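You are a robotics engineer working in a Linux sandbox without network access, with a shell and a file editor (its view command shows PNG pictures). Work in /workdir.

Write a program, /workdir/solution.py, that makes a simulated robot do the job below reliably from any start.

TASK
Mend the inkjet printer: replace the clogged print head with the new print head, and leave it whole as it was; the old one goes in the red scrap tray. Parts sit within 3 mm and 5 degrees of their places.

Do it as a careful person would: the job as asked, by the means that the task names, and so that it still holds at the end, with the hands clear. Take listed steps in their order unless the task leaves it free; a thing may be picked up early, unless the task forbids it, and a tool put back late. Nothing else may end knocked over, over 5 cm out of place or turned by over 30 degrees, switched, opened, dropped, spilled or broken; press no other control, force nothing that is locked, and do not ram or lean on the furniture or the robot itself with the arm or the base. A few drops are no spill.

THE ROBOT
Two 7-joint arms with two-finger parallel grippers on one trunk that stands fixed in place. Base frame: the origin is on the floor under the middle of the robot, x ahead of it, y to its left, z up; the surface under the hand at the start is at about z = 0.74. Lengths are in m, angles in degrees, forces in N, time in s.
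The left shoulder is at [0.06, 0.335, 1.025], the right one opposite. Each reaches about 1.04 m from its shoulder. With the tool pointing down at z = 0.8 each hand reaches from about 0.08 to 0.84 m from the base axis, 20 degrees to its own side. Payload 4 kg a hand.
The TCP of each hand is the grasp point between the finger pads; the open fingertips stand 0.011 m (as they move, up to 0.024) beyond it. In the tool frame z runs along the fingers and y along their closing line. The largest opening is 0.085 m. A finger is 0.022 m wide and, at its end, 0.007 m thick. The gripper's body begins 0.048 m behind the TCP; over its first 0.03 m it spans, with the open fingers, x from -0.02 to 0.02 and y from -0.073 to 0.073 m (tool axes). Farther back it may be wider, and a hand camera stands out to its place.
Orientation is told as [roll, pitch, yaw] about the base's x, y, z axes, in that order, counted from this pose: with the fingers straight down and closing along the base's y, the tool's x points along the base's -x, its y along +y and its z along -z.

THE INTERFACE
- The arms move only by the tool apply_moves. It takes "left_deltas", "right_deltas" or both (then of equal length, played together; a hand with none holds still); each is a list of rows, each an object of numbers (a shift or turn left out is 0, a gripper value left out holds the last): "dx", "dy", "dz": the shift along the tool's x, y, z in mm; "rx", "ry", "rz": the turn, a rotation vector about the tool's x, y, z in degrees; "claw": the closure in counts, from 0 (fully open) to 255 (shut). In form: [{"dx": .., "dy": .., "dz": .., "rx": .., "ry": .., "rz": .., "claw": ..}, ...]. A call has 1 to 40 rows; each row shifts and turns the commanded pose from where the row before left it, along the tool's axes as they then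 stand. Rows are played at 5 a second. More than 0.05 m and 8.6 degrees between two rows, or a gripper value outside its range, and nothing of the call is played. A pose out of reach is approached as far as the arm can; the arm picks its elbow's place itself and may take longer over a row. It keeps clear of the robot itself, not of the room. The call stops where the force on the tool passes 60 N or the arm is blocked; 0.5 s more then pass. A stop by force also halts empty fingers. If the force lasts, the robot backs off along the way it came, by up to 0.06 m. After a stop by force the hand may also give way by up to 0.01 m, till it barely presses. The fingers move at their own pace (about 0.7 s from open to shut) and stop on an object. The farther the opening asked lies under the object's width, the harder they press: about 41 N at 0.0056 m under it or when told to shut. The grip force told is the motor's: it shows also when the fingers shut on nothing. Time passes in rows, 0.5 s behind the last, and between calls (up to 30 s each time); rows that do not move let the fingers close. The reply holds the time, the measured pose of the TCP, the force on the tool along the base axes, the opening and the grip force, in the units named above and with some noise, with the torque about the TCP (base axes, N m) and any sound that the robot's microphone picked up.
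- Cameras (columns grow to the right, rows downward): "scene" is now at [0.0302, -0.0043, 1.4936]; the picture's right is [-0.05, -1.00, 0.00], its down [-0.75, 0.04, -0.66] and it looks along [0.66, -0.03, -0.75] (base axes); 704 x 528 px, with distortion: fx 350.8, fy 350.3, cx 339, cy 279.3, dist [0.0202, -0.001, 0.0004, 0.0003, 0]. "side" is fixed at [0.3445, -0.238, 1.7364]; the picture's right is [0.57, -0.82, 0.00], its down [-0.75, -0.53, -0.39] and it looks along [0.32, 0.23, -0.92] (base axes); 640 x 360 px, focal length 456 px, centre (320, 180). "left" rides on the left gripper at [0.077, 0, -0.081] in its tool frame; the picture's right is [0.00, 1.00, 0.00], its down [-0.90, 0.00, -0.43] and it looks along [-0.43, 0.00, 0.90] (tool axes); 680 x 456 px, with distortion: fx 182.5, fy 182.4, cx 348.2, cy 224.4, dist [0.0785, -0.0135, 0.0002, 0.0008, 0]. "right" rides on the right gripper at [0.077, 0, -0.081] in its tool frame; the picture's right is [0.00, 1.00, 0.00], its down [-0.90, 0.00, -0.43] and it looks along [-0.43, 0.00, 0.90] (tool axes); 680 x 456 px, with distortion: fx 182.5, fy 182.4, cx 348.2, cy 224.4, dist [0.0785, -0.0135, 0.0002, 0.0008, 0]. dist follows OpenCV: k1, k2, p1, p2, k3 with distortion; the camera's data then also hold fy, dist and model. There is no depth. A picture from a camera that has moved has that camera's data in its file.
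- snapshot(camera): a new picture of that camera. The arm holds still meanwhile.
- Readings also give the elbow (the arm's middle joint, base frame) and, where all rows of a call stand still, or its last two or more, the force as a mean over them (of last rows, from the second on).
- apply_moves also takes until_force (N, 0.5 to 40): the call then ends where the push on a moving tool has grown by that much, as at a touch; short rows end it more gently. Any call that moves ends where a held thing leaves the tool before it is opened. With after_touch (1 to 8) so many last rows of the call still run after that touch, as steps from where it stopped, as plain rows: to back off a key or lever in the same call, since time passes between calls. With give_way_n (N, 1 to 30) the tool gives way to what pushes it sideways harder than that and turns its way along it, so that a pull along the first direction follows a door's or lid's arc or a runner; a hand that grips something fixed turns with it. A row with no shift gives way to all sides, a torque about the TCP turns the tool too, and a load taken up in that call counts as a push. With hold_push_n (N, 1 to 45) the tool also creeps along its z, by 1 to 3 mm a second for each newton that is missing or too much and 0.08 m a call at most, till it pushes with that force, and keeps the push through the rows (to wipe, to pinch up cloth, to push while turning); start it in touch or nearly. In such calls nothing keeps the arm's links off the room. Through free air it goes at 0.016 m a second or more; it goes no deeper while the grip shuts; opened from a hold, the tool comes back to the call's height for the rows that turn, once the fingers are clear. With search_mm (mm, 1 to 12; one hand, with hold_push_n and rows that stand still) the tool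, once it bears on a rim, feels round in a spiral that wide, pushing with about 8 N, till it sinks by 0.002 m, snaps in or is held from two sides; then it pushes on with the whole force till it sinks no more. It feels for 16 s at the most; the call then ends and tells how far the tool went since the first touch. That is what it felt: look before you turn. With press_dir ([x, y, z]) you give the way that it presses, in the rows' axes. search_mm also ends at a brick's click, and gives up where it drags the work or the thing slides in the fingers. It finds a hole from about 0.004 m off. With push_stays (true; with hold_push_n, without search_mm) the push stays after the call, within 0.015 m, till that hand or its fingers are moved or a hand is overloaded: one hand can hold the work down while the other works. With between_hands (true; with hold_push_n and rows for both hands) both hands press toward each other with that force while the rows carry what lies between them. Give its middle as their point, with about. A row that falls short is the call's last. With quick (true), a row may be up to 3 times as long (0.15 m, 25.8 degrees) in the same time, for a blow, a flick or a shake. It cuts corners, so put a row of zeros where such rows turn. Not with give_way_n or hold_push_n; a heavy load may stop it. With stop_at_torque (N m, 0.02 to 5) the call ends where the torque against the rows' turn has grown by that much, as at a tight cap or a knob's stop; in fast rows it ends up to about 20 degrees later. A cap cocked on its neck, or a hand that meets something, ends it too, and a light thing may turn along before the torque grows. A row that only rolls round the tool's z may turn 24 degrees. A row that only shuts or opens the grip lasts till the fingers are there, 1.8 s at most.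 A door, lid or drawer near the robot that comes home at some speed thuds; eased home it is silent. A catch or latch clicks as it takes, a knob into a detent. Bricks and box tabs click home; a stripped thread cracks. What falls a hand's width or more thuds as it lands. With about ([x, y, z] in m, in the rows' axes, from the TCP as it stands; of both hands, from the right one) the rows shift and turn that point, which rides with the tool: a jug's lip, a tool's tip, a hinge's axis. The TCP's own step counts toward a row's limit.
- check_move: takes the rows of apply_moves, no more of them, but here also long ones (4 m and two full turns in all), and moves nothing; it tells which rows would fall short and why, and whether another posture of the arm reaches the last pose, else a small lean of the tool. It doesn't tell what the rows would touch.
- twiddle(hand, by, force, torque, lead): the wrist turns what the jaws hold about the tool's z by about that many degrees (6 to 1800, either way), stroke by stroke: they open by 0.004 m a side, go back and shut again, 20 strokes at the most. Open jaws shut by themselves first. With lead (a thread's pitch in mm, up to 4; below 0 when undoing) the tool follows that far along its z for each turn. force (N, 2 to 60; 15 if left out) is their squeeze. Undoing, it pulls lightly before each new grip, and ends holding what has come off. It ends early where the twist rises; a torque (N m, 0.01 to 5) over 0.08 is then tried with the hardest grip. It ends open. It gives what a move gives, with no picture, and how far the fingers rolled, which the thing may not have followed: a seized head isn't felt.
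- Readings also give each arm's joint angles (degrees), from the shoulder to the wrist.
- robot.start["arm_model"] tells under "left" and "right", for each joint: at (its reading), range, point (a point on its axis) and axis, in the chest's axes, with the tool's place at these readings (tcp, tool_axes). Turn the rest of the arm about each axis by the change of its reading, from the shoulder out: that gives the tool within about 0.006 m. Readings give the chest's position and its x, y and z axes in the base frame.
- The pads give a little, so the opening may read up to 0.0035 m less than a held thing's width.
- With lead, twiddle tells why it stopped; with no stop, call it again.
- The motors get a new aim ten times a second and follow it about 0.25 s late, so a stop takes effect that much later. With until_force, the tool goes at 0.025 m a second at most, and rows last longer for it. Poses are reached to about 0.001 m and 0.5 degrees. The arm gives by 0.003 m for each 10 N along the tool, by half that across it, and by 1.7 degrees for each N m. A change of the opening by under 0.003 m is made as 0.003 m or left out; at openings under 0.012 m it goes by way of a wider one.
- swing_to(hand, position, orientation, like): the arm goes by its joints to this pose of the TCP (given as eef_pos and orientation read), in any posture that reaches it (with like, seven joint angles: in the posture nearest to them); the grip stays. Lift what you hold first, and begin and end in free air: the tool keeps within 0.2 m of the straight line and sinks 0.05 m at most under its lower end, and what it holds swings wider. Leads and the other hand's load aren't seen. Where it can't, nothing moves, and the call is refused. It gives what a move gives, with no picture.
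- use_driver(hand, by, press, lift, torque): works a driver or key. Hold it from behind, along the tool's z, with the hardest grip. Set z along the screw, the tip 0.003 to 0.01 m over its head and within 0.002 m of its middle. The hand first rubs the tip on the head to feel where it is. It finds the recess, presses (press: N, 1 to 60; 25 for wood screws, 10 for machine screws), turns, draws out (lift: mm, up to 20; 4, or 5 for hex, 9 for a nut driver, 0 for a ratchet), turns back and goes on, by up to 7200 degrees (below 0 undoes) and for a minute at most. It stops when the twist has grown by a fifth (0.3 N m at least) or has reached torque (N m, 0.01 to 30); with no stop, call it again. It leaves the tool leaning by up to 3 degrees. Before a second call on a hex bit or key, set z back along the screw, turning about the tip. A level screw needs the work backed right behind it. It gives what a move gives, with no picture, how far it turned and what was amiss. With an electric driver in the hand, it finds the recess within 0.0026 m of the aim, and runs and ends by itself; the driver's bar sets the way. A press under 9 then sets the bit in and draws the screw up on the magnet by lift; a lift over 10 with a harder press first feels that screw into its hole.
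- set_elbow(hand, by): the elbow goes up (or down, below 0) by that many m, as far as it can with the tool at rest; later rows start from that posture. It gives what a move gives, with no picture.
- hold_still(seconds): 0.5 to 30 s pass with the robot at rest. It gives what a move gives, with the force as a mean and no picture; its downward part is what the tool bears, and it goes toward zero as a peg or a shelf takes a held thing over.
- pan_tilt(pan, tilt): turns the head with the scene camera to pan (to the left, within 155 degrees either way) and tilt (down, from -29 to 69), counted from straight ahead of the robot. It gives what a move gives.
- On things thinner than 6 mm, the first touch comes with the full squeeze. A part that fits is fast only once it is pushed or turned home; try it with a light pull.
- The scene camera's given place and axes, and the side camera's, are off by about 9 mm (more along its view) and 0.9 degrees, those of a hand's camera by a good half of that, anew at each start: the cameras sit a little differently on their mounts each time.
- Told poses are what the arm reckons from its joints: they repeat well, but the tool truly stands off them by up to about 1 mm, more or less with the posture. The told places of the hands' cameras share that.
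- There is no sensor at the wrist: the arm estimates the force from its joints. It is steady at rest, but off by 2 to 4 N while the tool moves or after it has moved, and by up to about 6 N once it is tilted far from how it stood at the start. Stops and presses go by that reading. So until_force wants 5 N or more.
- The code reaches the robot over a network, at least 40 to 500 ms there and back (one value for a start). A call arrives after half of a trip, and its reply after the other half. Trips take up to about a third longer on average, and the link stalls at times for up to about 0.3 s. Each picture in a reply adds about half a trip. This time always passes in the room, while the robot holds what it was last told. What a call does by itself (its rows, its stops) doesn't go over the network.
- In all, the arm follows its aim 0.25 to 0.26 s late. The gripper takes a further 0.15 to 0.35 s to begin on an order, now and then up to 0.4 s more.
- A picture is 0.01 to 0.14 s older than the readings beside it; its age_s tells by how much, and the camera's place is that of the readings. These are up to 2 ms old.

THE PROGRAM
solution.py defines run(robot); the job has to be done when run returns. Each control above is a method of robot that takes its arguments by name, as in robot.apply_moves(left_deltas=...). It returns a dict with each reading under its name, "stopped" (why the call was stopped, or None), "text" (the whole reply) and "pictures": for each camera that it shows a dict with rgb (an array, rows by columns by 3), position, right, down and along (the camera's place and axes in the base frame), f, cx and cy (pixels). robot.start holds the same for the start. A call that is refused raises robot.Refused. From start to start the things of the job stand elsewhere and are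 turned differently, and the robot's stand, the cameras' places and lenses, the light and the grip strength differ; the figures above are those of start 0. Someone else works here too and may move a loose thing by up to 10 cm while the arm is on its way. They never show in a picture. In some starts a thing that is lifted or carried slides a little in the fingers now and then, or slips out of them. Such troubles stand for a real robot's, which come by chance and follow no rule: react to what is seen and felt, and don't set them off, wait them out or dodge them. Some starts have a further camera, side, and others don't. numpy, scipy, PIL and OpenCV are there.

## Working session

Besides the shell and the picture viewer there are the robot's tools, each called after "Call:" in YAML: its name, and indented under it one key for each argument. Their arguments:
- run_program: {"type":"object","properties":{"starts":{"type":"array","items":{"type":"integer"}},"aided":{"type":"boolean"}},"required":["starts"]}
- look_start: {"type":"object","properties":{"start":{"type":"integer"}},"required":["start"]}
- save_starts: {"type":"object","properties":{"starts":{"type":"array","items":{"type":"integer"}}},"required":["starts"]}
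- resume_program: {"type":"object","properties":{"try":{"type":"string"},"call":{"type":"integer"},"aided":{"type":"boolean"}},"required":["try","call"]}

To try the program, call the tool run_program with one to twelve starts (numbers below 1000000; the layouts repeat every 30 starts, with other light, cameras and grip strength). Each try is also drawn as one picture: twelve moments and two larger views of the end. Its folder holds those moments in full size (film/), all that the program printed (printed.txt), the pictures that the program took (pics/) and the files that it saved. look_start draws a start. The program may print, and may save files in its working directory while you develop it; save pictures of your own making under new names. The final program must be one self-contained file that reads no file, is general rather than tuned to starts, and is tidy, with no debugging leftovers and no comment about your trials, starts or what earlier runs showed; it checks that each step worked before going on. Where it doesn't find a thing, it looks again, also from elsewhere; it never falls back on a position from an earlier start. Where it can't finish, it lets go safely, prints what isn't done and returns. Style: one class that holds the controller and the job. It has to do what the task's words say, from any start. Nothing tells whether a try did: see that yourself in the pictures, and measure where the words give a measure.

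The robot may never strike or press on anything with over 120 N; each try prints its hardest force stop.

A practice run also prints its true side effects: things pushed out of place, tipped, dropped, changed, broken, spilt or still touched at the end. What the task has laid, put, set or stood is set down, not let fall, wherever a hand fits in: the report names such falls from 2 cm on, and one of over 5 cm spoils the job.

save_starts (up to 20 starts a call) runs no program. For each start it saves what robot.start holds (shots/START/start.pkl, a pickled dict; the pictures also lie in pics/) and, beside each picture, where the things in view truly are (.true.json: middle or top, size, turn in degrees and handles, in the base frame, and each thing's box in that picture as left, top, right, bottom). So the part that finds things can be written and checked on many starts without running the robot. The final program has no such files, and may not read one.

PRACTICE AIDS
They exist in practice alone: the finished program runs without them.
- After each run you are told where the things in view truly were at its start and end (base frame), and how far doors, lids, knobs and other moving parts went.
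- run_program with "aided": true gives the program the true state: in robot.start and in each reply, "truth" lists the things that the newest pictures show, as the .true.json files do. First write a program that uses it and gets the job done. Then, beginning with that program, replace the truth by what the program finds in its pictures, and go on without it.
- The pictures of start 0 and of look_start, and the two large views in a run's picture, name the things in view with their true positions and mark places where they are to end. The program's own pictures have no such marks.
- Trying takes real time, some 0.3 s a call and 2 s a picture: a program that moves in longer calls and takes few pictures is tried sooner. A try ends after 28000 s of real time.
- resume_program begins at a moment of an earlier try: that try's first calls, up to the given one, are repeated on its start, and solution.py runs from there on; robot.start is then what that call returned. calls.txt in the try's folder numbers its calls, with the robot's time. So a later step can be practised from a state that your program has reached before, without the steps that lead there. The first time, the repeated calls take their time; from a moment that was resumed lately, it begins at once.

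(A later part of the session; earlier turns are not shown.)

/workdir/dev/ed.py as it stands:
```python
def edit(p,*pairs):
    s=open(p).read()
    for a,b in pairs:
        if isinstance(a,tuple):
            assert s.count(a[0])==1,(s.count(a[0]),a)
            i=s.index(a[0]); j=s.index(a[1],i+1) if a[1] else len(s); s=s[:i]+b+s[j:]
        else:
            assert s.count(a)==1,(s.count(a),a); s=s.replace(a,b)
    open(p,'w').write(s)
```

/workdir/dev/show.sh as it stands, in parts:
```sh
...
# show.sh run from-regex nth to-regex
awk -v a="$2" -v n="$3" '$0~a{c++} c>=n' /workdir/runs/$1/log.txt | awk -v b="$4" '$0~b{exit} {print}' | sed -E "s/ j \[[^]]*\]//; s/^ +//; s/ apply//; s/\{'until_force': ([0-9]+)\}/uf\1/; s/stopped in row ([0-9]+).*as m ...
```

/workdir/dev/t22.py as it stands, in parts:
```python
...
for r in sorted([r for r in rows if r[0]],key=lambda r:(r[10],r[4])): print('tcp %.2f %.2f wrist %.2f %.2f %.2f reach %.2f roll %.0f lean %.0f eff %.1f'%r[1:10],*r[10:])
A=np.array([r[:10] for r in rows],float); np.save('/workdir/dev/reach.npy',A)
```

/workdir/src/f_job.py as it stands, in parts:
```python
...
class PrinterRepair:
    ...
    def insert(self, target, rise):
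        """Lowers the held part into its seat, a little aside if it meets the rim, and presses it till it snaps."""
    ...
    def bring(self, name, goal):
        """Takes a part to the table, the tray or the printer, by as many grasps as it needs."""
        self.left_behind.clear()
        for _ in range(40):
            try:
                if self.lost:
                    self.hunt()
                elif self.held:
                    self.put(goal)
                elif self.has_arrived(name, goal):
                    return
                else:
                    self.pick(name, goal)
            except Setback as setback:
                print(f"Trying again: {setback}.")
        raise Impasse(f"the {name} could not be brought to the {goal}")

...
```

```bash
cd /workdir; grep -vE "^      #|sighting|look 0|grip |fit share|  confirm " runs/030_start61/log.txt | cut -c1-170; echo; grep -c set_e runs/030_start61/log.txt; grep -E "blocked|CHECK" runs/030_start61/log.txt | cut -c1-200; grep -oE " [lr] [0-9]+ t .* e [0-9.]+" runs/030_start61/log.txt | awk '{print $NF, $1}' | sort -n | head -4
```

```text
  measured printer: p[564.3, -207.6, 740.0] yaw 0.7 tilt 0.0 mount p[-0.2, -0.1, 11.0] r[0.0, -0.1, 0.0]
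PICK black cartridge printer right seating True w 53 gape 0.02 p[383.0, -265.0, 799.0] yaw 120.0 tilt 0.0 1.7 s
    twin merit 1.87 pattern 0.00 vs 1.71 -2.74 SURE p[381.8, -264.2, 764.2] yaw 116.1 tilt 179.9
    twin merit 1.60 pattern 0.00 vs 1.60 0.00 SURE p[382.0, -264.8, 765.1] yaw -58.4 tilt 179.9
Trying again: the black cartridge lies another way round.
PICK black cartridge printer left seating False w 53 gape 0.02 p[373.0, -249.2, 782.8] yaw 120.0 tilt 44.9 1.7 s
  confirmed black cartridge: p[382.0, -264.8, 765.1] yaw -58.4 tilt 179.9
PUT black cartridge printer
Trying again: the black cartridge is not where it was.
HUNT ('black cartridge', array([ 0.38605868, -0.26931831,  0.766     ]))
    twin merit 2.19 pattern 0.00 vs 2.15 0.00 SURE p[381.8, -260.0, 763.4] yaw -165.5 tilt 90.0
  found black cartridge: p[381.9, -260.3, 763.9] yaw -164.4 tilt 90.0 40 s
PICK black cartridge printer right seating False w 20 gape 0.02 p[381.7, -260.5, 800.5] yaw -164.3 tilt 0.1 1.6 s
  confirmed black cartridge: p[382.5, -260.2, 764.1] yaw -164.8 tilt 90.0
PUT black cartridge printer
  confirmed black cartridge: p[385.2, -270.3, 766.0] yaw 120.5 tilt 90.0
PICK black cartridge printer left seating False w 20 gape 0.02 p[372.0, -248.0, 791.7] yaw 120.5 tilt 45.0 1.6 s
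Trying again: the black cartridge is not where it was.
HUNT ('black cartridge', array([ 0.38515023, -0.27033611,  0.76601756]))
    twin merit 2.14 pattern 0.00 vs 2.12 0.00 SURE p[384.4, -269.2, 763.1] yaw -60.0 tilt 90.6
  found black cartridge: p[384.4, -269.4, 763.8] yaw -18.3 tilt 179.6 40 s
PICK black cartridge printer left seating False w 20 gape 0.02 p[368.6, -242.0, 781.7] yaw 120.4 tilt 60.2 1.5 s
  confirmed black cartridge: p[387.2, -271.9, 764.7] yaw -17.9 tilt 179.6
PUT black cartridge printer
  confirmed black cartridge: p[385.4, -209.9, 766.7] yaw 30.8 tilt 90.1
PICK black cartridge printer left seating False w 52 gape 0.02 p[385.6, -209.7, 800.6] yaw 120.9 tilt 0.1 1.6 s
Trying again: the black cartridge is not where it was.
HUNT ('black cartridge', array([ 0.38538256, -0.20988524,  0.76666324]))
    twin merit 1.71 pattern 0.00 vs 1.70 0.00 unsure p[523.8, -305.3, 814.9] yaw -162.9 tilt 132.8
  found black cartridge: p[383.0, -209.4, 765.5] yaw -149.6 tilt 89.8 40 s
PICK black cartridge printer left seating False w 52 gape 0.02 p[383.1, -209.3, 799.5] yaw 120.5 tilt 0.2 1.6 s
  confirmed black cartridge: p[383.0, -209.4, 765.5] yaw -149.6 tilt 89.8
PUT black cartridge printer
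  confirmed black cartridge: p[327.2, -269.4, 765.8] yaw -119.8 tilt 90.0
PICK black cartridge printer left seating False w 20 gape 0.02 p[340.1, -246.9, 791.5] yaw -119.8 tilt 45.0 1.6 s
  confirmed black cartridge: p[327.5, -271.1, 766.9] yaw -119.3 tilt 89.9
PUT black cartridge printer
Trying again: the black cartridge slipped out of the fingers.
HUNT ('black cartridge', array([ 0.33690521, -0.27160072,  0.80443513]))
  found black cartridge: p[330.4, -268.9, 765.2] yaw -122.3 tilt 89.5 36 s
PICK black cartridge printer left seating False w 20 gape 0.02 p[344.2, -247.2, 791.2] yaw 57.6 tilt 44.5 1.4 s
  confirmed black cartridge: p[331.2, -270.8, 765.5] yaw -122.2 tilt 89.6
PUT black cartridge printer
  confirmed black cartridge: p[326.8, -209.7, 766.1] yaw 60.2 tilt 0.0
PICK black cartridge printer right seating True w 53 gape 0.02 p[326.8, -209.7, 799.7] yaw 150.2 tilt 0.0 1.6 s
  confirmed black cartridge: p[326.6, -207.1, 765.7] yaw 60.4 tilt 0.2
PUT black cartridge printer
  confirmed printer: p[564.5, -207.6, 739.8] yaw 0.7 tilt 0.0
  confirmed black cartridge: p[569.1, -191.8, 849.9] yaw 0.8 tilt 0.0
PICK colour cartridge printer right seating True w 53 gape 0.02 p[387.0, -361.0, 799.0] yaw -90.0 tilt 0.0 1.5 s
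    twin merit 0.69 pattern -0.00 vs 0.80 -2.64 unsure p[376.4, -349.6, 766.2] yaw -2.4 tilt 90.0
Trying again: the colour cartridge is not where it was.
HUNT ('colour cartridge', array([ 0.387 , -0.361 ,  0.7655]))
  found colour cartridge: p[386.9, -360.6, 765.0] yaw 90.2 tilt 0.6 38 s
PICK colour cartridge printer right seating True w 53 gape 0.02 p[386.8, -360.9, 798.6] yaw -179.8 tilt 0.6 1.6 s
  confirmed colour cartridge: p[386.9, -360.9, 765.1] yaw 90.1 tilt 0.5
PUT colour cartridge printer
  confirmed printer: p[564.2, -207.8, 739.9] yaw 0.8 tilt 0.0
  confirmed colour cartridge: p[569.3, -218.9, 850.0] yaw 0.9 tilt 0.1
  confirmed tray: p[570.9, 104.8, 738.6] yaw -179.7 tilt 0.1
    twin merit 0.34 pattern -1.23 vs 0.32 -11.58 unsure p[585.6, 119.7, 769.1] yaw 106.5 tilt 90.0
HUNT ('old head', array([0.57303368, 0.10640541, 0.76732417]))
  found old head: p[595.9, 120.6, 769.7] yaw 106.8 tilt 0.5 42 s
The job is done
SLIDE to p[617.0, -190.0, 740.0] yaw 0.0 tilt 0.0
  measured printer: p[612.9, -190.4, 740.0] yaw -0.1 tilt 0.1 mount p[-0.5, 0.1, 11.1] r[0.1, -0.0, 0.1]

1
1.058 l
1.088 l
1.088 l
1.0881 l
```

```bash
cd /workdir; python3 - <<'EOF'
import sys; sys.path.insert(0,'/workdir/dev')
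from ed import edit
edit('/workdir/src/f_job.py',("        for _ in range(40):\n            try:\n                if self.lost:","        for _ in range(60):\n            try:\n                if self.lost:"))
EOF
rm -rf src_030; cp -r src src_030; dev/build.sh debug drops
```

```text
1666 solution.py
```

Call:
run_program:
  starts: [1,7,13,16,22,25]

```text
start 1: the program ran to its end; ended at 1250 s after 504 calls; force stops 0; side effects: none; picture: runs/031_start1/film.png
truly, at the start (base frame, m): new print head middle [0.696, 0.09, 0.765], turned -49.0 degrees; black ink cartridge middle [0.621, -0.174, 0.85], turned -90.0 degrees; colour ink cartridge middle [0.621, -0.201, 0.85], turned -90.0 degrees; clogged print head middle [0.616, -0.19, 0.835], turned -90.0 degrees; scrap tray top [0.57, 0.105, 0.744], turned -90.0 degrees; red scrap tray middle [0.57, 0.105, 0.755], turned -90.0 degrees; inkjet printer middle [0.64, -0.19, 0.802], turned -90.0 degrees
truly, at the end (base frame, m): new print head middle [0.616, -0.19, 0.835], turned -90.0 degrees; black ink cartridge middle [0.621, -0.174, 0.85], turned -90.0 degrees; colour ink cartridge middle [0.621, -0.201, 0.85], turned -89.0 degrees; clogged print head middle [0.567, 0.105, 0.769], turned -14.0 degrees; scrap tray top [0.57, 0.105, 0.744], turned -90.0 degrees; key cap middle [0.523, -0.611, 0.746], turned -116.0 degrees; key cap middle [0.527, -0.663, 0.746], turned -79.0 degrees; key cap middle [0.582, -0.612, 0.746], turned -125.0 degrees; key cap middle [0.578, -0.665, 0.746], turned -107.0 degrees; key cap middle [0.633, -0.612, 0.746], turned -59.0 degrees; key cap middle [0.632, -0.666, 0.746], turned -59.0 degrees
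colour cartridge TESTDROP. | black cartridge TESTDROP. | old head TESTDROP. | black cartridge TESTDROP. | colour cartridge TESTDROP. | The new head and both cartridges are seated, and the old head lies in the tray. | real time 1630 s, cpu 361 s

start 7: the program ran to its end; ended at 1931 s after 688 calls; force stops 0; side effects: none; picture: runs/031_start7/film.png
truly, at the start (base frame, m): new print head middle [0.785, 0.155, 0.765], turned -21.0 degrees; black ink cartridge middle [0.671, -0.124, 0.85], turned -90.0 degrees; colour ink cartridge middle [0.671, -0.151, 0.85], turned -90.0 degrees; clogged print head middle [0.666, -0.14, 0.835], turned -90.0 degrees; scrap tray top [0.62, 0.155, 0.744], turned -90.0 degrees; red scrap tray middle [0.62, 0.155, 0.755], turned -90.0 degrees; inkjet printer middle [0.69, -0.14, 0.802], turned -90.0 degrees; key cap middle [0.573, -0.561, 0.746], turned -116.0 degrees
truly, at the end (base frame, m): new print head middle [0.665, -0.142, 0.835], turned -91.0 degrees; black ink cartridge middle [0.67, -0.126, 0.85], turned -91.0 degrees; colour ink cartridge middle [0.669, -0.153, 0.85], turned -91.0 degrees; clogged print head middle [0.621, 0.155, 0.769], turned 0.0 degrees; scrap tray top [0.62, 0.155, 0.744], turned -90.0 degrees; key cap middle [0.573, -0.561, 0.746], turned -116.0 degrees; key cap middle [0.577, -0.613, 0.746], turned -79.0 degrees; key cap middle [0.632, -0.562, 0.746], turned -125.0 degrees; key cap middle [0.628, -0.615, 0.746], turned -107.0 degrees
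colour cartridge TESTDROP. | colour cartridge slipped. | old head slipped. | new head TESTDROP. | new head did not go into its seat. | black cartridge TESTDROP. | black cartridge slipped. | colour cartridge TESTDROP. | left arm cannot reach there. | The new head and both cartridges are seated, and the old head lies in the tray. | real time 2421 s, cpu 609 s

start 13: the program ran to its end; ended at 1702 s after 673 calls; force stops 2, the hardest at 113 N; side effects: none; picture: runs/031_start13/film.png
truly, at the start (base frame, m): new print head middle [0.789, 0.153, 0.765], turned 16.0 degrees; black ink cartridge middle [0.671, -0.124, 0.85], turned -90.0 degrees; colour ink cartridge middle [0.671, -0.151, 0.85], turned -90.0 degrees; clogged print head middle [0.666, -0.14, 0.835], turned -90.0 degrees; scrap tray top [0.62, 0.155, 0.744], turned -90.0 degrees; inkjet printer middle [0.69, -0.14, 0.802], turned -90.0 degrees; red scrap tray middle [0.62, 0.155, 0.755], turned -90.0 degrees; key cap middle [0.573, -0.561, 0.746], turned -116.0 degrees
truly, at the end (base frame, m): new print head middle [0.664, -0.149, 0.835], turned -93.0 degrees; black ink cartridge middle [0.67, -0.133, 0.85], turned -93.0 degrees; colour ink cartridge middle [0.669, -0.161, 0.85], turned -93.0 degrees; clogged print head middle [0.621, 0.156, 0.769], turned 16.0 degrees; scrap tray top [0.62, 0.155, 0.744], turned -90.0 degrees; key cap middle [0.573, -0.561, 0.746], turned -116.0 degrees; key cap middle [0.577, -0.613, 0.746], turned -79.0 degrees; key cap middle [0.632, -0.562, 0.746], turned -125.0 degrees; key cap middle [0.628, -0.615, 0.746], turned -107.0 degrees
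colour cartridge TESTDROP. | black cartridge TESTDROP. | black cartridge is not where it was. | black cartridge is not where it was. | left arm did not get where it was going. | right arm cannot reach there. | right arm cannot reach there. | right arm cannot reach there. | right arm cannot reach there. | right arm cannot reach there. | old head TESTDROP. | left arm cannot reach there. | fingers missed the new head. | left arm cannot reach there. | left arm cannot reach there. | left arm cannot reach there. | left arm cannot reach there. | left arm cannot reach there. | left arm cannot reach there. | left arm cannot reach there. | left arm cannot reach there. | left arm cannot reach there. | left arm cannot reach there. | left arm cannot reach there. | left arm cannot reach there. | fingers missed the new head. | fingers missed the new head. | left arm cannot reach there. | left arm cannot reach there. | left arm cannot reach there. | right arm did not get where it was going. | right arm did not get where it was going. | right arm did not get where it was going. | printer has shifted. | left arm cannot reach there. | left arm cannot reach there. | left arm cannot reach there. | left arm cannot reach there. | The new head and both cartridges are seated, and the old head lies in the tray. | real time 2222 s, cpu 609 s

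start 16: the program ran to its end; ended at 806 s after 344 calls; force stops 0; side effects: none; picture: runs/031_start16/film.png
truly, at the start (base frame, m): new print head middle [0.755, 0.139, 0.765], turned 19.0 degrees; black ink cartridge middle [0.671, -0.124, 0.85], turned -90.0 degrees; colour ink cartridge middle [0.671, -0.151, 0.85], turned -90.0 degrees; clogged print head middle [0.666, -0.14, 0.835], turned -90.0 degrees; scrap tray top [0.62, 0.155, 0.744], turned -90.0 degrees; red scrap tray middle [0.62, 0.155, 0.755], turned -90.0 degrees; inkjet printer middle [0.69, -0.14, 0.802], turned -90.0 degrees; key cap middle [0.573, -0.561, 0.746], turned -116.0 degrees
truly, at the end (base frame, m): new print head middle [0.666, -0.142, 0.835], turned -92.0 degrees; black ink cartridge middle [0.672, -0.126, 0.85], turned -92.0 degrees; colour ink cartridge middle [0.671, -0.153, 0.85], turned -92.0 degrees; clogged print head middle [0.62, 0.154, 0.769], turned -45.0 degrees; scrap tray top [0.62, 0.155, 0.744], turned -90.0 degrees; key cap middle [0.573, -0.561, 0.746], turned -116.0 degrees; key cap middle [0.577, -0.613, 0.746], turned -79.0 degrees; key cap middle [0.632, -0.562, 0.746], turned -125.0 degrees; key cap middle [0.628, -0.615, 0.746], turned -107.0 degrees
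new head TESTDROP. | The new head and both cartridges are seated, and the old head lies in the tray. | real time 1031 s, cpu 170 s

start 22: the program ran to its end; ended at 947 s after 408 calls; force stops 0; side effects: none; picture: runs/031_start22/film.png
truly, at the start (base frame, m): new print head middle [0.76, 0.155, 0.765], turned 84.0 degrees; black ink cartridge middle [0.671, -0.124, 0.85], turned -90.0 degrees; colour ink cartridge middle [0.671, -0.151, 0.85], turned -90.0 degrees; clogged print head middle [0.666, -0.14, 0.835], turned -90.0 degrees; scrap tray top [0.62, 0.155, 0.744], turned -90.0 degrees; red scrap tray middle [0.62, 0.155, 0.755], turned -90.0 degrees; inkjet printer middle [0.69, -0.14, 0.802], turned -90.0 degrees
truly, at the end (base frame, m): new print head middle [0.666, -0.143, 0.835], turned -91.0 degrees; black ink cartridge middle [0.672, -0.127, 0.85], turned -91.0 degrees; colour ink cartridge middle [0.671, -0.154, 0.85], turned -91.0 degrees; clogged print head middle [0.62, 0.155, 0.769], turned -74.0 degrees; scrap tray top [0.62, 0.155, 0.744], turned -90.0 degrees; key cap middle [0.573, -0.561, 0.746], turned -116.0 degrees; key cap middle [0.577, -0.613, 0.746], turned -79.0 degrees; key cap middle [0.632, -0.562, 0.746], turned -125.0 degrees; key cap middle [0.628, -0.615, 0.746], turned -107.0 degrees
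old head TESTDROP. | fingers missed the new head. | colour cartridge TESTDROP. | The new head and both cartridges are seated, and the old head lies in the tray. | real time 1263 s, cpu 241 s

start 25: the program ran to its end; ended at 1239 s after 503 calls; force stops 0; side effects: none; picture: runs/031_start25/film.png
truly, at the start (base frame, m): new print head middle [0.769, 0.256, 0.765], turned -136.0 degrees; black ink cartridge middle [0.671, -0.024, 0.85], turned -90.0 degrees; colour ink cartridge middle [0.671, -0.051, 0.85], turned -90.0 degrees; clogged print head middle [0.666, -0.04, 0.835], turned -90.0 degrees; scrap tray top [0.62, 0.255, 0.744], turned -90.0 degrees; red scrap tray middle [0.62, 0.255, 0.755], turned -90.0 degrees; inkjet printer middle [0.69, -0.04, 0.802], turned -90.0 degrees
truly, at the end (base frame, m): new print head middle [0.665, -0.049, 0.835], turned -92.0 degrees; black ink cartridge middle [0.671, -0.033, 0.85], turned -92.0 degrees; colour ink cartridge middle [0.67, -0.06, 0.85], turned -93.0 degrees; clogged print head middle [0.623, 0.256, 0.776], turned -75.0 degrees; scrap tray top [0.62, 0.255, 0.744], turned -90.0 degrees; key cap middle [0.577, -0.513, 0.746], turned -79.0 degrees; key cap middle [0.573, -0.462, 0.746], turned -116.0 degrees; key cap middle [0.628, -0.515, 0.746], turned -107.0 degrees; key cap middle [0.632, -0.462, 0.746], turned -125.0 degrees
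colour cartridge TESTDROP. | black cartridge TESTDROP. | old head TESTDROP. | new head TESTDROP. | colour cartridge TESTDROP. | The new head and both cartridges are seated, and the old head lies in the tray. | real time 1622 s, cpu 359 s
```

```bash
cd /workdir; grep -nE "Trying|PICK|HUNT|found|RAKE|CHECK|blocked|passed|set_e|swing|SLIDE" runs/031_start13/log.txt | sed -E "s/: +/: /; s/ apply//; s/, / /g; s/ t [0-9.]+//" | cut -c1-235 | head -130
```

```text
1: #1 swing l 0 [0.3202 0.5198 1.0205] [0.1 0.0 -145.1] F [1.7 -0.2 0.4] w 0.0851 j [-30 4 7 108 -1 68 2] e 1.4449   
2: #2 swing r 0 [0.3197 -0.5195 1.0198] [0.0 -0.1 144.8] F [-0.1 1.9 -1.3] w 0.0851 j [-43 4 -7 107 0 69 1] e 1.444   
29:SLIDE to p[557.3 -199.5 740.0] yaw -0.1 tilt 0.0
55:PICK colour cartridge table right seating True w 53 gape 0.018 p[561.2 -203.2 883.4] yaw 89.7 tilt 0.1 0.1 s
87:Trying again: the colour cartridge TESTDROP.
88:HUNT ('colour cartridge' array([ 0.47165922 -0.23185429  0.8872801 ]))
134: found colour cartridge: p[305.6 -248.3 765.5] yaw 3.7 tilt 0.3 230 s
135:PICK black cartridge table right seating True w 53 gape 0.018 p[561.4 -176.3 883.3] yaw 89.8 tilt 0.1 0.1 s
168:Trying again: the black cartridge TESTDROP.
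169:HUNT ('black cartridge' array([ 0.51057067 -0.18684992  0.90743215]))
192: found black cartridge: p[533.1 -104.2 798.3] yaw 178.8 tilt 89.6 100 s
193:PICK black cartridge table right seating False w 53 gape 0.02 p[533.2 -104.3 815.9] yaw -90.7 tilt 0.6 2.8 s
220:PICK black cartridge table left seating False w 53 gape 0.02 p[369.4 -296.8 768.1] yaw 119.8 tilt 45.0 1.6 s
229:Trying again: the black cartridge is not where it was.
230:HUNT ('black cartridge' array([ 0.37851836 -0.31267427  0.75009151]))
243: found black cartridge: p[377.7 -312.1 749.6] yaw -60.1 tilt 89.9 42 s
244:PICK black cartridge table right seating False w 53 gape 0.02 p[377.5 -312.3 767.2] yaw -149.9 tilt 0.3 1.6 s
272:PICK black cartridge table right seating False w 52 gape 0.02 p[377.2 -309.9 767.4] yaw -150.1 tilt 0.0 1.8 s
299:PICK black cartridge table left seating False w 53 gape 0.02 p[352.1 -143.6 767.6] yaw -105.3 tilt 45.0 1.7 s
309:Trying again: the black cartridge is not where it was.
310:HUNT ('black cartridge' array([ 0.34730106 -0.1611829   0.74963662]))
334: found black cartridge: p[322.1 -89.4 749.7] yaw 163.2 tilt 90.4 107 s
335:PICK black cartridge table left seating False w 53 gape 0.02 p[327.4 -71.8 767.6] yaw -106.8 tilt 45.4 1.5 s
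367:PICK old head tray right seating True w 8 gape 0.018 p[528.6 -191.8 866.4] yaw 89.8 tilt 0.1 0.3 s
392:Trying again: the left arm did not get where it was going.
394: CHECK right hand would fall short: row 23 (row 23: the arm would meet the other arm; short by 0.009 m and 7.0 degrees; no clear posture reaches the last pose from here; it does with the tool turned by [15.0 -4.0 0.0] degrees about
395:Trying again: the right arm cannot reach there.
397: CHECK right hand would fall short: row 26 (row 26: the arm would meet the other arm; short by 0.007 m and 8.0 degrees; no clear posture reaches the last pose from here; it does with the tool turned by [4.0 15.0 0.0] degrees about 
398:Trying again: the right arm cannot reach there.
400: CHECK right hand would fall short: row 27 28 (row 27: the arm would meet the other arm; short by 0.007 m and 8.0 degrees; no clear posture reaches the last pose from here; it does with the tool turned by [0.0 15.0 0.0] degrees abo
401:Trying again: the right arm cannot reach there.
403: CHECK right hand would fall short: row 22 (row 22: the arm would meet the other arm; short by 0.003 m and 2.0 degrees; no clear posture reaches the last pose from here; it does with the tool turned by [15.0 0.0 0.0] degrees about 
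404:Trying again: the right arm cannot reach there.
406: CHECK right hand would fall short: row 21 (row 21: the arm would meet the other arm; short by 0.014 m and 5.0 degrees; no clear posture reaches the last pose from here; it does with the tool turned by [13.0 -7.0 0.0] degrees about
407:Trying again: the right arm cannot reach there.
410:Trying again: the old head TESTDROP.
411:HUNT ('old head' array([ 0.51654916 -0.17347042  0.88605194]))
425: found old head: p[530.4 -186.8 863.7] yaw 16.9 tilt 17.0 53 s
426:PICK old head tray right seating False w 8 gape 0.02 p[507.2 -199.0 896.5] yaw 107.4 tilt 4.1 2.3 s
459:PICK new head printer left seating False w 9 gape 0.02 p[794.0 126.9 783.9] yaw -164.1 tilt 14.9 2.4 s
462: CHECK left hand would fall short: row 22 23 (row 22: joint 1 at its end (1 is at the shoulder); short by 0.005 m and 0.0 degrees; another posture of the arm reaches the last pose)
463:Trying again: the left arm cannot reach there.
464:PICK new head printer left seating False w 8 gape 0.02 p[787.9 124.4 800.8] yaw -164.1 tilt 29.9 2.1 s
478:Trying again: the fingers missed the new head.
479:HUNT ('new head' array([0.7904849  0.15289536 0.7639998 ]))
492: found new head: p[789.7 152.5 763.6] yaw 106.2 tilt 0.2 48 s
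493:PICK new head printer left seating False w 52 gape 0.02 p[794.9 134.3 774.8] yaw 106.2 tilt 30.1 3.3 s
499: #403 set_e l 0 [0.7789 0.162 0.8355] [13.9 21.3 150.0] F [2.8 -1.6 1.3] w 0.0732 j [167 -67 135 51 22 58 19] e 1.192   
512: CHECK left hand would fall short: row 35 36 37 38 39 (row 35: joint 1 at its end (1 is at the shoulder); short by 0.016 m and 0.0 degrees; another posture of the arm reaches the last pose)
513:Trying again: the left arm cannot reach there.
515: CHECK left hand would fall short: row 34 35 36 37 38 39 (row 34: joint 1 at its end (1 is at the shoulder); short by 0.008 m and 1.0 degrees; another posture of the arm reaches the last pose)
516:Trying again: the left arm cannot reach there.
518: CHECK left hand would fall short: row 37 38 39 (row 37: joint 1 at its end (1 is at the shoulder); short by 0.006 m and 0.0 degrees; another posture of the arm reaches the last pose)
519:Trying again: the left arm cannot reach there.
521: CHECK left hand would fall short: row 33 34 35 36 37 38 39 (row 33: joint 1 at its end (1 is at the shoulder); short by 0.008 m and 1.0 degrees; another posture of the arm reaches the last pose)
522:Trying again: the left arm cannot reach there.
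524: CHECK left hand would fall short: row 39 (row 39: joint 1 at its end (1 is at the shoulder); short by 0.01 m and 1.0 degrees; another posture of the arm reaches the last pose)
525:Trying again: the left arm cannot reach there.
527: CHECK left hand would fall short: row 33 34 35 36 37 38 39 (row 33: joint 1 at its end (1 is at the shoulder); short by 0.017 m and 3.0 degrees; another posture of the arm reaches the last pose)
528:Trying again: the left arm cannot reach there.
530: CHECK left hand would fall short: row 39 (row 39: joint 1 at its end (1 is at the shoulder); short by 0.005 m and 0.0 degrees; another posture of the arm reaches the last pose)
531:Trying again: the left arm cannot reach there.
533: CHECK left hand would fall short: row 31 32 33 34 35 36 37 38 39 (row 31: joint 1 at its end (1 is at the shoulder); short by 0.003 m and 1.0 degrees; another posture of the arm reaches the last pose)
534:Trying again: the left arm cannot reach there.
536: CHECK left hand would fall short: row 39 (row 39: joint 1 at its end (1 is at the shoulder); short by 0.013 m and 2.0 degrees; another posture of the arm reaches the last pose)
537:Trying again: the left arm cannot reach there.
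539: CHECK left hand would fall short: row 32 33 34 35 36 37 38 39 (row 32: joint 1 at its end (1 is at the shoulder); short by 0.026 m and 9.0 degrees; another posture of the arm reaches the last pose)
540:Trying again: the left arm cannot reach there.
542: CHECK left hand would fall short: row 34 35 36 37 38 39 (row 34: joint 1 at its end (1 is at the shoulder); short by 0.014 m and 0.0 degrees; another posture of the arm reaches the last pose)
543:Trying again: the left arm cannot reach there.
545: CHECK left hand would fall short: row 37 38 (row 37: joint 1 at its end (1 is at the shoulder); short by 0.011 m and 2.0 degrees; another posture of the arm reaches the last pose)
546:Trying again: the left arm cannot reach there.
566:PICK new head printer right seating True w 8 gape 0.02 p[392.1 -47.5 796.1] yaw -149.3 tilt 0.0 3.9 s
581:Trying again: the fingers missed the new head.
582:HUNT ('new head' array([ 0.37810929 -0.02265219  0.76404047]))
592: found new head: p[378.1 -22.2 764.2] yaw 120.6 tilt 0.3 41 s
593:PICK new head printer right seating True w 8 gape 0.02 p[392.3 -46.0 796.1] yaw -149.4 tilt 0.3 2.2 s
604:Trying again: the fingers missed the new head.
605:HUNT ('new head' array([ 0.37837483 -0.02236204  0.76400692]))
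615: found new head: p[378.0 -22.3 764.4] yaw 120.6 tilt 0.4 40 s
616:PICK new head printer left seating True w 8 gape 0.02 p[392.0 -46.4 796.2] yaw -149.4 tilt 0.4 2.2 s
619: CHECK left hand would fall short: row 19 20 21 (row 19: joint 1 at its end (1 is at the shoulder); short by 0.03 m and 0.0 degrees; another posture of the arm reaches the last pose)
620:Trying again: the left arm cannot reach there.
621:PICK new head printer left seating True w 8 gape 0.02 p[392.0 -46.4 796.2] yaw 30.6 tilt 0.4 2.2 s
623: CHECK left hand would fall short: row 20 21 22 23 24 25 (row 20: joint 1 7 at its end (1 is at the shoulder); short by 0.016 m and 5.0 degrees; another posture of the arm reaches the last pose)
624:Trying again: the left arm cannot reach there.
625:PICK new head printer left seating False w 52 gape 0.02 p[378.0 -22.4 763.5] yaw 120.6 tilt 0.4 2.3 s
627: CHECK left hand would fall short: row 19 20 21 24 (row 19: joint 1 at its end (1 is at the shoulder); short by 0.015 m and 2.0 degrees; another posture of the arm reaches the last pose)
628:Trying again: the left arm cannot reach there.
629:PICK new head printer right seating False w 52 gape 0.02 p[378.0 -22.4 763.5] yaw -59.4 tilt 0.4 2.4 s
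645: #496 r 12 [0.3766 -0.0301 0.8231] [2.5 7.1 -100.0] F [1.3 2.3 -2.0] w 0.0532 j [0 52 -68 112 64 53 -20] e 1.286  stopped in row 12 (right hand): the arm was blocked (hand on something outside); the comma 
646:Trying again: the right arm did not get where it was going.
648: #498 r 15 [0.3751 -0.046 0.8219] [1.1 4.7 -145.0] F [1.5 -0.1 -2.9] w 0.0532 j [7 46 -57 112 56 50 -59] e 1.3229  stopped in row 9 (right hand): the force on the tool passed its limit at 113 N (the readin 
649:Trying again: the right arm did not get where it was going.
651: #500 r 12 [0.3665 -0.0866 0.8214] [6.0 2.3 -93.5] F [0.7 -0.7 -0.9] w 0.0532 j [-3 49 -67 119 66 54 -16] e 1.306  stopped in row 10 (right hand): the force on the tool passed its limit at 63 N (the readin 
652:Trying again: the right arm did not get where it was going.
667:PICK new head printer right seating True w 8 gape 0.02 p[349.4 -85.4 795.2] yaw -103.9 tilt 0.0 2.2 s
695:Trying again: the printer has shifted.
716:PICK black cartridge printer right seating True w 53 gape 0.02 p[376.7 -311.7 799.3] yaw 119.4 tilt 0.2 1.7 s
753:PICK colour cartridge printer left seating True w 53 gape 0.02 p[305.7 -248.4 799.1] yaw 93.7 tilt 0.3 1.8 s
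756: CHECK left hand would fall short: row 18 19 20 21 22 23 24 25 26 27 28 (row 18: joint 1 at its end (1 is at the shoulder); short by 0.006 m and 1.0 degrees; another posture of the arm reaches the last pose)
757:Trying again: the left arm cannot reach there.
758:PICK colour cartridge printer left seating False w 30 gape 0.02 p[305.7 -248.4 801.5] yaw -176.3 tilt 0.3 1.7 s
760: CHECK left hand would fall short: row 18 19 20 21 22 23 24 25 26 27 28 (row 18: joint 1 at its end (1 is at the shoulder); short by 0.006 m and 0.0 degrees; another posture of the arm reaches the last pose)
761:Trying again: the left arm cannot reach there.
762:PICK colour cartridge printer left seating False w 53 gape 0.02 p[305.2 -240.0 797.3] yaw 93.7 tilt 14.8 1.8 s
764: CHECK left hand would fall short: row 20 21 22 23 24 25 26 27 28 (row 20: joint 1 at its end (1 is at the shoulder); short by 0.018 m and 3.0 degrees; another posture of the arm reaches the last pose)
765:Trying again: the left arm cannot reach there.
766:PICK colour cartridge printer left seating False w 30 gape 0.02 p[305.7 -248.4 801.5] yaw 3.7 tilt 0.3 1.7 s
768: CHECK left hand would fall short: row 18 19 20 21 22 23 24 25 26 27 28 (row 18: joint 1 7 at its end (1 is at the shoulder); short by 0.006 m and 1.0 degrees; another posture of the arm reaches the last pose)
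769:Trying again: the left arm cannot reach there.
770:PICK colour cartridge printer right seating False w 53 gape 0.02 p[305.2 -240.0 797.3] yaw -86.3 tilt 14.8 1.8 s
798:PICK colour cartridge printer right seating True w 53 gape 0.02 p[384.3 -404.9 798.4] yaw -120.7 tilt 0.1 1.8 s
836: CHECK left hand would fall short: row 14 15 16 17 18 19 20 21 (row 14: joint 6 7 at its end (1 is at the shoulder); short by 0.007 m and 2.0 degrees; another posture of the arm reaches the last pose)
848:SLIDE to p[667.2 -139.9 740.0] yaw -0.1 tilt 0.0
```

```bash
cd /workdir; S='s/^ +//; s/ apply//; s/, / /g; s/ t [0-9.]+//; s/stopped in row ([0-9]+).*as much.*/STOP\1/; s/\{.until_force.: ([0-9]+)\}/uf\1/'; sed -n 299,395p runs/031_start13/log.txt | grep -vE "sighting|look 0|grip " | sed -E "$S" | cut -c1-250
```

```text
PICK black cartridge table left seating False w 53 gape 0.02 p[352.1 -143.6 767.6] yaw -105.3 tilt 45.0 1.7 s
#251 r 18 [0.3203 -0.5206 1.0187] [-0.3 0.0 145.0] F [0.0 1.6 0.1] w 0.0676 j [-42 4 -6 107 0 68 1] e 1.4441   
#252 l 1 [0.3195 0.5197 1.0204] [-0.2 -0.1 -144.8] F [1.6 0.4 0.7] w 0.0732 j [-4 4 34 108 -2 69 4] e 1.4439   
#254 l 15 [0.3429 0.1801 0.9148] [7.8 -23.4 -125.0] F [3.1 -0.5 -0.1] w 0.0732 j [16 15 14 124 -35 54 -35] e 1.4311   
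#255 l 15 [0.3644 -0.103 0.8217] [0.4 -44.8 -105.3] F [4.0 -2.9 0.7] w 0.0732 j [29 44 -4 111 -79 41 -36] e 1.3271   
#256 l 3 [0.3633 -0.1026 0.8104] [0.0 -45.3 -105.5] F [2.1 -4.0 -0.2] w 0.0732 j [28 46 -4 111 -80 41 -33] e 1.317   
confirm black cartridge
twin merit -0.84 pattern 0.00 vs -0.91 -6.63 unsure p[339.8 -149.5 765.3] yaw 113.0 tilt 180.0
Trying again: the black cartridge is not where it was.
HUNT ('black cartridge' array([ 0.34730106 -0.1611829   0.74963662]))
#259 l 12 [0.3455 0.1519 0.9064] [8.0 -25.4 -123.4] F [2.1 -1.2 1.0] w 0.0732 j [18 17 13 124 -40 52 -36] e 1.4259   
#260 l 15 [0.321 0.5206 1.0196] [0.0 -0.2 -145.3] F [1.3 -2.0 -2.0] w 0.0732 j [-7 4 31 108 -2 69 5] e 1.4441   
#261 l 3 [0.3202 0.5193 1.0204] [0.0 -0.2 -144.8] F [1.1 -2.1 -0.6] w 0.0732 j [-7 4 31 108 -2 69 4] e 1.444   
#262 r 1 [0.3201 -0.5208 1.0187] [-0.3 0.0 144.9] F [2.0 1.5 -0.4] w 0.0851 j [-42 4 -6 107 0 68 1] e 1.444   
#264 r 18 [0.346 -0.161 0.8592] [0.4 0.1 106.4] F [1.2 0.9 -1.6] w 0.0851 j [10 23 -26 122 15 39 -120] e 1.414   
#267 r 18 [0.3476 -0.161 0.8606] [-0.2 0.2 -149.0] F [1.5 1.2 -0.7] w 0.0851 j [-10 31 -56 122 37 45 -38] e 1.387   
#270 r 18 [0.3477 -0.1611 0.8609] [-0.2 -0.2 -43.8] F [0.9 0.2 -2.4] w 0.0851 j [-19 49 -80 121 56 64 46] e 1.3061   
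twin merit 2.87 pattern 0.31 vs 2.99 0.00 SURE p[322.7 -89.7 749.9] yaw 163.5 tilt 89.4
twin merit 2.88 pattern 0.28 vs 2.97 0.00 SURE p[322.7 -89.7 749.8] yaw 163.1 tilt 89.7
#272 r 1 [0.3477 -0.1611 0.8609] [-0.2 -0.2 -43.8] F [0.8 0.1 -2.3] w 0.0851 j [-19 49 -80 121 56 64 46] e 1.3061   
#274 r 29 [0.3231 -0.0899 0.8509] [-0.1 0.0 117.8] F [2.4 2.5 -1.2] w 0.0851 j [22 26 -26 119 18 39 -123] e 1.4041   
#277 r 18 [0.3229 -0.0894 0.8497] [0.1 0.1 -137.1] F [1.6 1.2 -2.5] w 0.0851 j [4 36 -56 118 41 47 -41] e 1.3692   
#280 r 18 [0.3232 -0.0897 0.849] [0.0 0.3 -31.9] F [1.7 -0.8 -1.2] w 0.0851 j [-5 53 -79 118 59 65 46] e 1.2839   
found black cartridge: p[322.1 -89.4 749.7] yaw 163.2 tilt 90.4 107 s
PICK black cartridge table left seating False w 53 gape 0.02 p[327.4 -71.8 767.6] yaw -106.8 tilt 45.4 1.5 s
#283 r 27 [0.3213 -0.5198 1.0215] [-0.1 0.1 145.4] F [0.2 0.7 -1.5] w 0.0851 j [-100 19 -80 106 19 72 -21] e 1.4251   
#284 l 1 [0.3203 0.5195 1.0202] [0.0 -0.2 -144.8] F [0.2 -0.6 -0.7] w 0.0732 j [-7 4 31 108 -2 69 4] e 1.444   
#286 l 15 [0.3322 0.1903 0.9026] [7.9 -26.0 -123.9] F [2.2 -0.9 1.0] w 0.0732 j [14 17 16 126 -38 54 -28] e 1.427   
#287 l 11 [0.339 -0.0309 0.8097] [-0.2 -45.5 -106.6] F [4.2 -1.8 0.4] w 0.0732 j [23 44 -1 121 -81 45 -22] e 1.329   
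confirm black cartridge
confirmed black cartridge: p[320.5 -90.7 750.0] yaw 163.3 tilt 90.3
#289 l 3 [0.3379 -0.032 0.8098] [0.5 -45.4 -107.1] F [5.4 -1.1 1.8] w 0.0732 j [23 43 -1 121 -82 45 -21] e 1.3301   
#290 l 20 [0.3261 -0.0733 0.7676] [-0.5 -45.0 -106.4] F [4.3 -0.8 1.8] w 0.0732 j [27 50 -4 119 -91 41 -16] e 1.294 uf7  
#291 l 3 [0.3258 -0.073 0.7683] [0.5 -45.3 -106.7] F [2.7 -2.1 0.2] w 0.0732 j [27 50 -4 120 -93 40 -14] e 1.2951   
#292 l 1 [0.3259 -0.0729 0.7684] [0.5 -45.3 -106.7] F [3.0 -2.0 0.1] w 0.0532 j [27 50 -4 120 -93 40 -14] e 1.2951   
PUT black cartridge table
#295 l 12 [0.3639 -0.1643 0.8408] [32.1 -29.4 -147.5] F [4.0 -2.2 0.0] w 0.0532 j [38 41 -5 109 -86 30 -4] e 1.3409   
#296 l 13 [0.3954 -0.2768 0.8107] [38.9 18.1 172.6] F [3.6 -2.1 1.0] w 0.0532 j [56 49 3 97 -111 17 64] e 1.3   
#297 l 11 [0.368 -0.2951 0.805] [0.0 44.8 119.8] F [3.2 -0.2 2.0] w 0.0532 j [89 55 38 101 -132 25 110] e 1.2611   
#299 l 3 [0.3667 -0.2956 0.8049] [0.6 45.0 120.3] F [3.2 -1.0 0.6] w 0.0532 j [89 55 38 101 -133 25 110] e 1.2611   
#300 l 12 [0.367 -0.295 0.7835] [0.4 45.1 119.8] F [3.1 -1.0 0.1] w 0.0532 j [89 58 39 101 -137 28 112] e 1.2421 uf6 STOP10
#301 l 5 [0.3671 -0.295 0.7835] [0.3 45.1 119.8] F [2.5 0.6 1.8] w 0.0532 j [90 58 39 101 -137 28 112] e 1.2411 uf6 STOP3
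#302 l 1 [0.3671 -0.295 0.7835] [0.3 45.1 119.8] F [2.8 0.2 1.0] w 0.0688 j [90 58 39 101 -137 28 112] e 1.2411   
#303 l 7 [0.3463 -0.2583 0.8256] [0.3 45.1 119.8] F [3.4 -1.7 2.4] w 0.0688 j [93 51 42 110 -136 29 114] e 1.2861   
confirm black cartridge
confirmed black cartridge: p[376.8 -311.8 765.8] yaw 29.4 tilt 0.2
PICK old head tray right seating True w 8 gape 0.018 p[528.6 -191.8 866.4] yaw 89.8 tilt 0.1 0.3 s
#306 l 11 [0.3388 -0.0275 0.8911] [16.5 27.6 151.7] F [2.8 -0.3 -1.3] w 0.0688 j [65 19 23 132 -92 15 74] e 1.422   
#307 l 14 [0.3259 0.3177 0.9775] [10.8 3.7 -169.1] F [3.0 -1.4 1.2] w 0.0688 j [56 -11 58 127 -1 54 -8] e 1.4391   
#308 l 10 [0.3189 0.5203 1.0191] [0.1 -0.1 -145.2] F [1.4 -1.1 0.1] w 0.0688 j [34 10 82 109 -10 70 16] e 1.4378   
#309 r 1 [0.3214 -0.5198 1.0215] [-0.1 0.1 145.5] F [1.7 0.9 -0.9] w 0.0253 j [-100 19 -80 106 19 72 -21] e 1.4259   
#311 r 18 [0.5293 -0.1925 0.9265] [-0.1 -0.2 89.8] F [0.7 0.1 -2.3] w 0.0253 j [-9 37 -43 88 27 66 -129] e 1.3621   
confirm old head
fit share 0.87 mount p[0.0 0.0 0.0] r[0.0 0.0 0.0]
confirmed old head: p[556.4 -192.4 834.6] yaw -0.1 tilt 0.1
#313 r 3 [0.5279 -0.1917 0.9266] [-0.2 0.3 89.8] F [0.5 -0.3 -2.6] w 0.0253 j [-9 37 -42 88 27 66 -129] e 1.3629   
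#314 r 3 [0.528 -0.1929 0.9266] [-0.2 -0.2 89.8] F [1.2 0.5 -2.7] w 0.0253 j [-9 37 -43 88 27 65 -129] e 1.363   
#315 r 21 [0.5284 -0.193 0.8655] [0.0 -0.1 89.8] F [1.8 0.2 -1.2] w 0.0253 j [-8 42 -40 92 30 57 -132] e 1.3423 uf7  
#316 r 3 [0.5283 -0.1916 0.8668] [0.0 0.4 89.8] F [2.3 0.5 -1.1] w 0.0253 j [-7 42 -40 92 30 58 -132] e 1.3422   
#317 r 3 [0.5285 -0.193 0.8655] [0.0 -0.1 89.8] F [1.7 0.6 -0.6] w 0.0253 j [-8 42 -40 92 30 57 -132] e 1.3419   
#318 r 3 [0.5285 -0.1919 0.8666] [0.0 -0.1 89.8] F [1.1 0.1 -1.2] w 0.0253 j [-8 42 -40 92 30 57 -132] e 1.342   
#319 r 1 [0.528 -0.192 0.8665] [0.0 -0.1 90.1] F [-0.9 0.8 -1.5] w 0.0084 j [-8 42 -40 92 30 57 -132] e 1.342   
#321 l 1 [0.3196 0.5202 1.0193] [0.1 -0.1 -145.2] F [1.3 -2.0 -0.3] w 0.0 j [34 10 82 109 -10 70 16] e 1.4381   
#323 l 15 [0.3603 0.2721 0.9933] [3.9 15.8 138.3] F [2.2 -0.2 2.0] w 0.0 j [70 -12 64 124 -3 51 39] e 1.4381   
#324 l 15 [0.4056 0.0017 0.9608] [-32.7 10.1 51.2] F [2.0 -0.8 2.0] w 0.0 j [170 -16 127 124 18 13 71] e 1.4301   
#325 l 6 [0.414 -0.059 0.9519] [-38.1 0.0 35.1] F [3.3 -0.9 2.2] w 0.0 j [175 -28 119 122 79 18 28] e 1.399   
#326 l 13 [0.4401 -0.094 0.897] [-37.8 -0.3 34.6] F [2.1 -1.5 1.4] w 0.0 j [175 -67 90 118 105 61 22] e 1.194   
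Trying again: the left arm did not get where it was going.
PUT old head tray
CHECK right hand would fall short: row 23 (row 23: the arm would meet the other arm; short by 0.009 m and 7.0 degrees; no clear posture reaches the last pose from here; it does with the tool turned by [15.0 -4.0 0.0] degrees about the base axes)
Trying again: the right arm cannot reach there.
```

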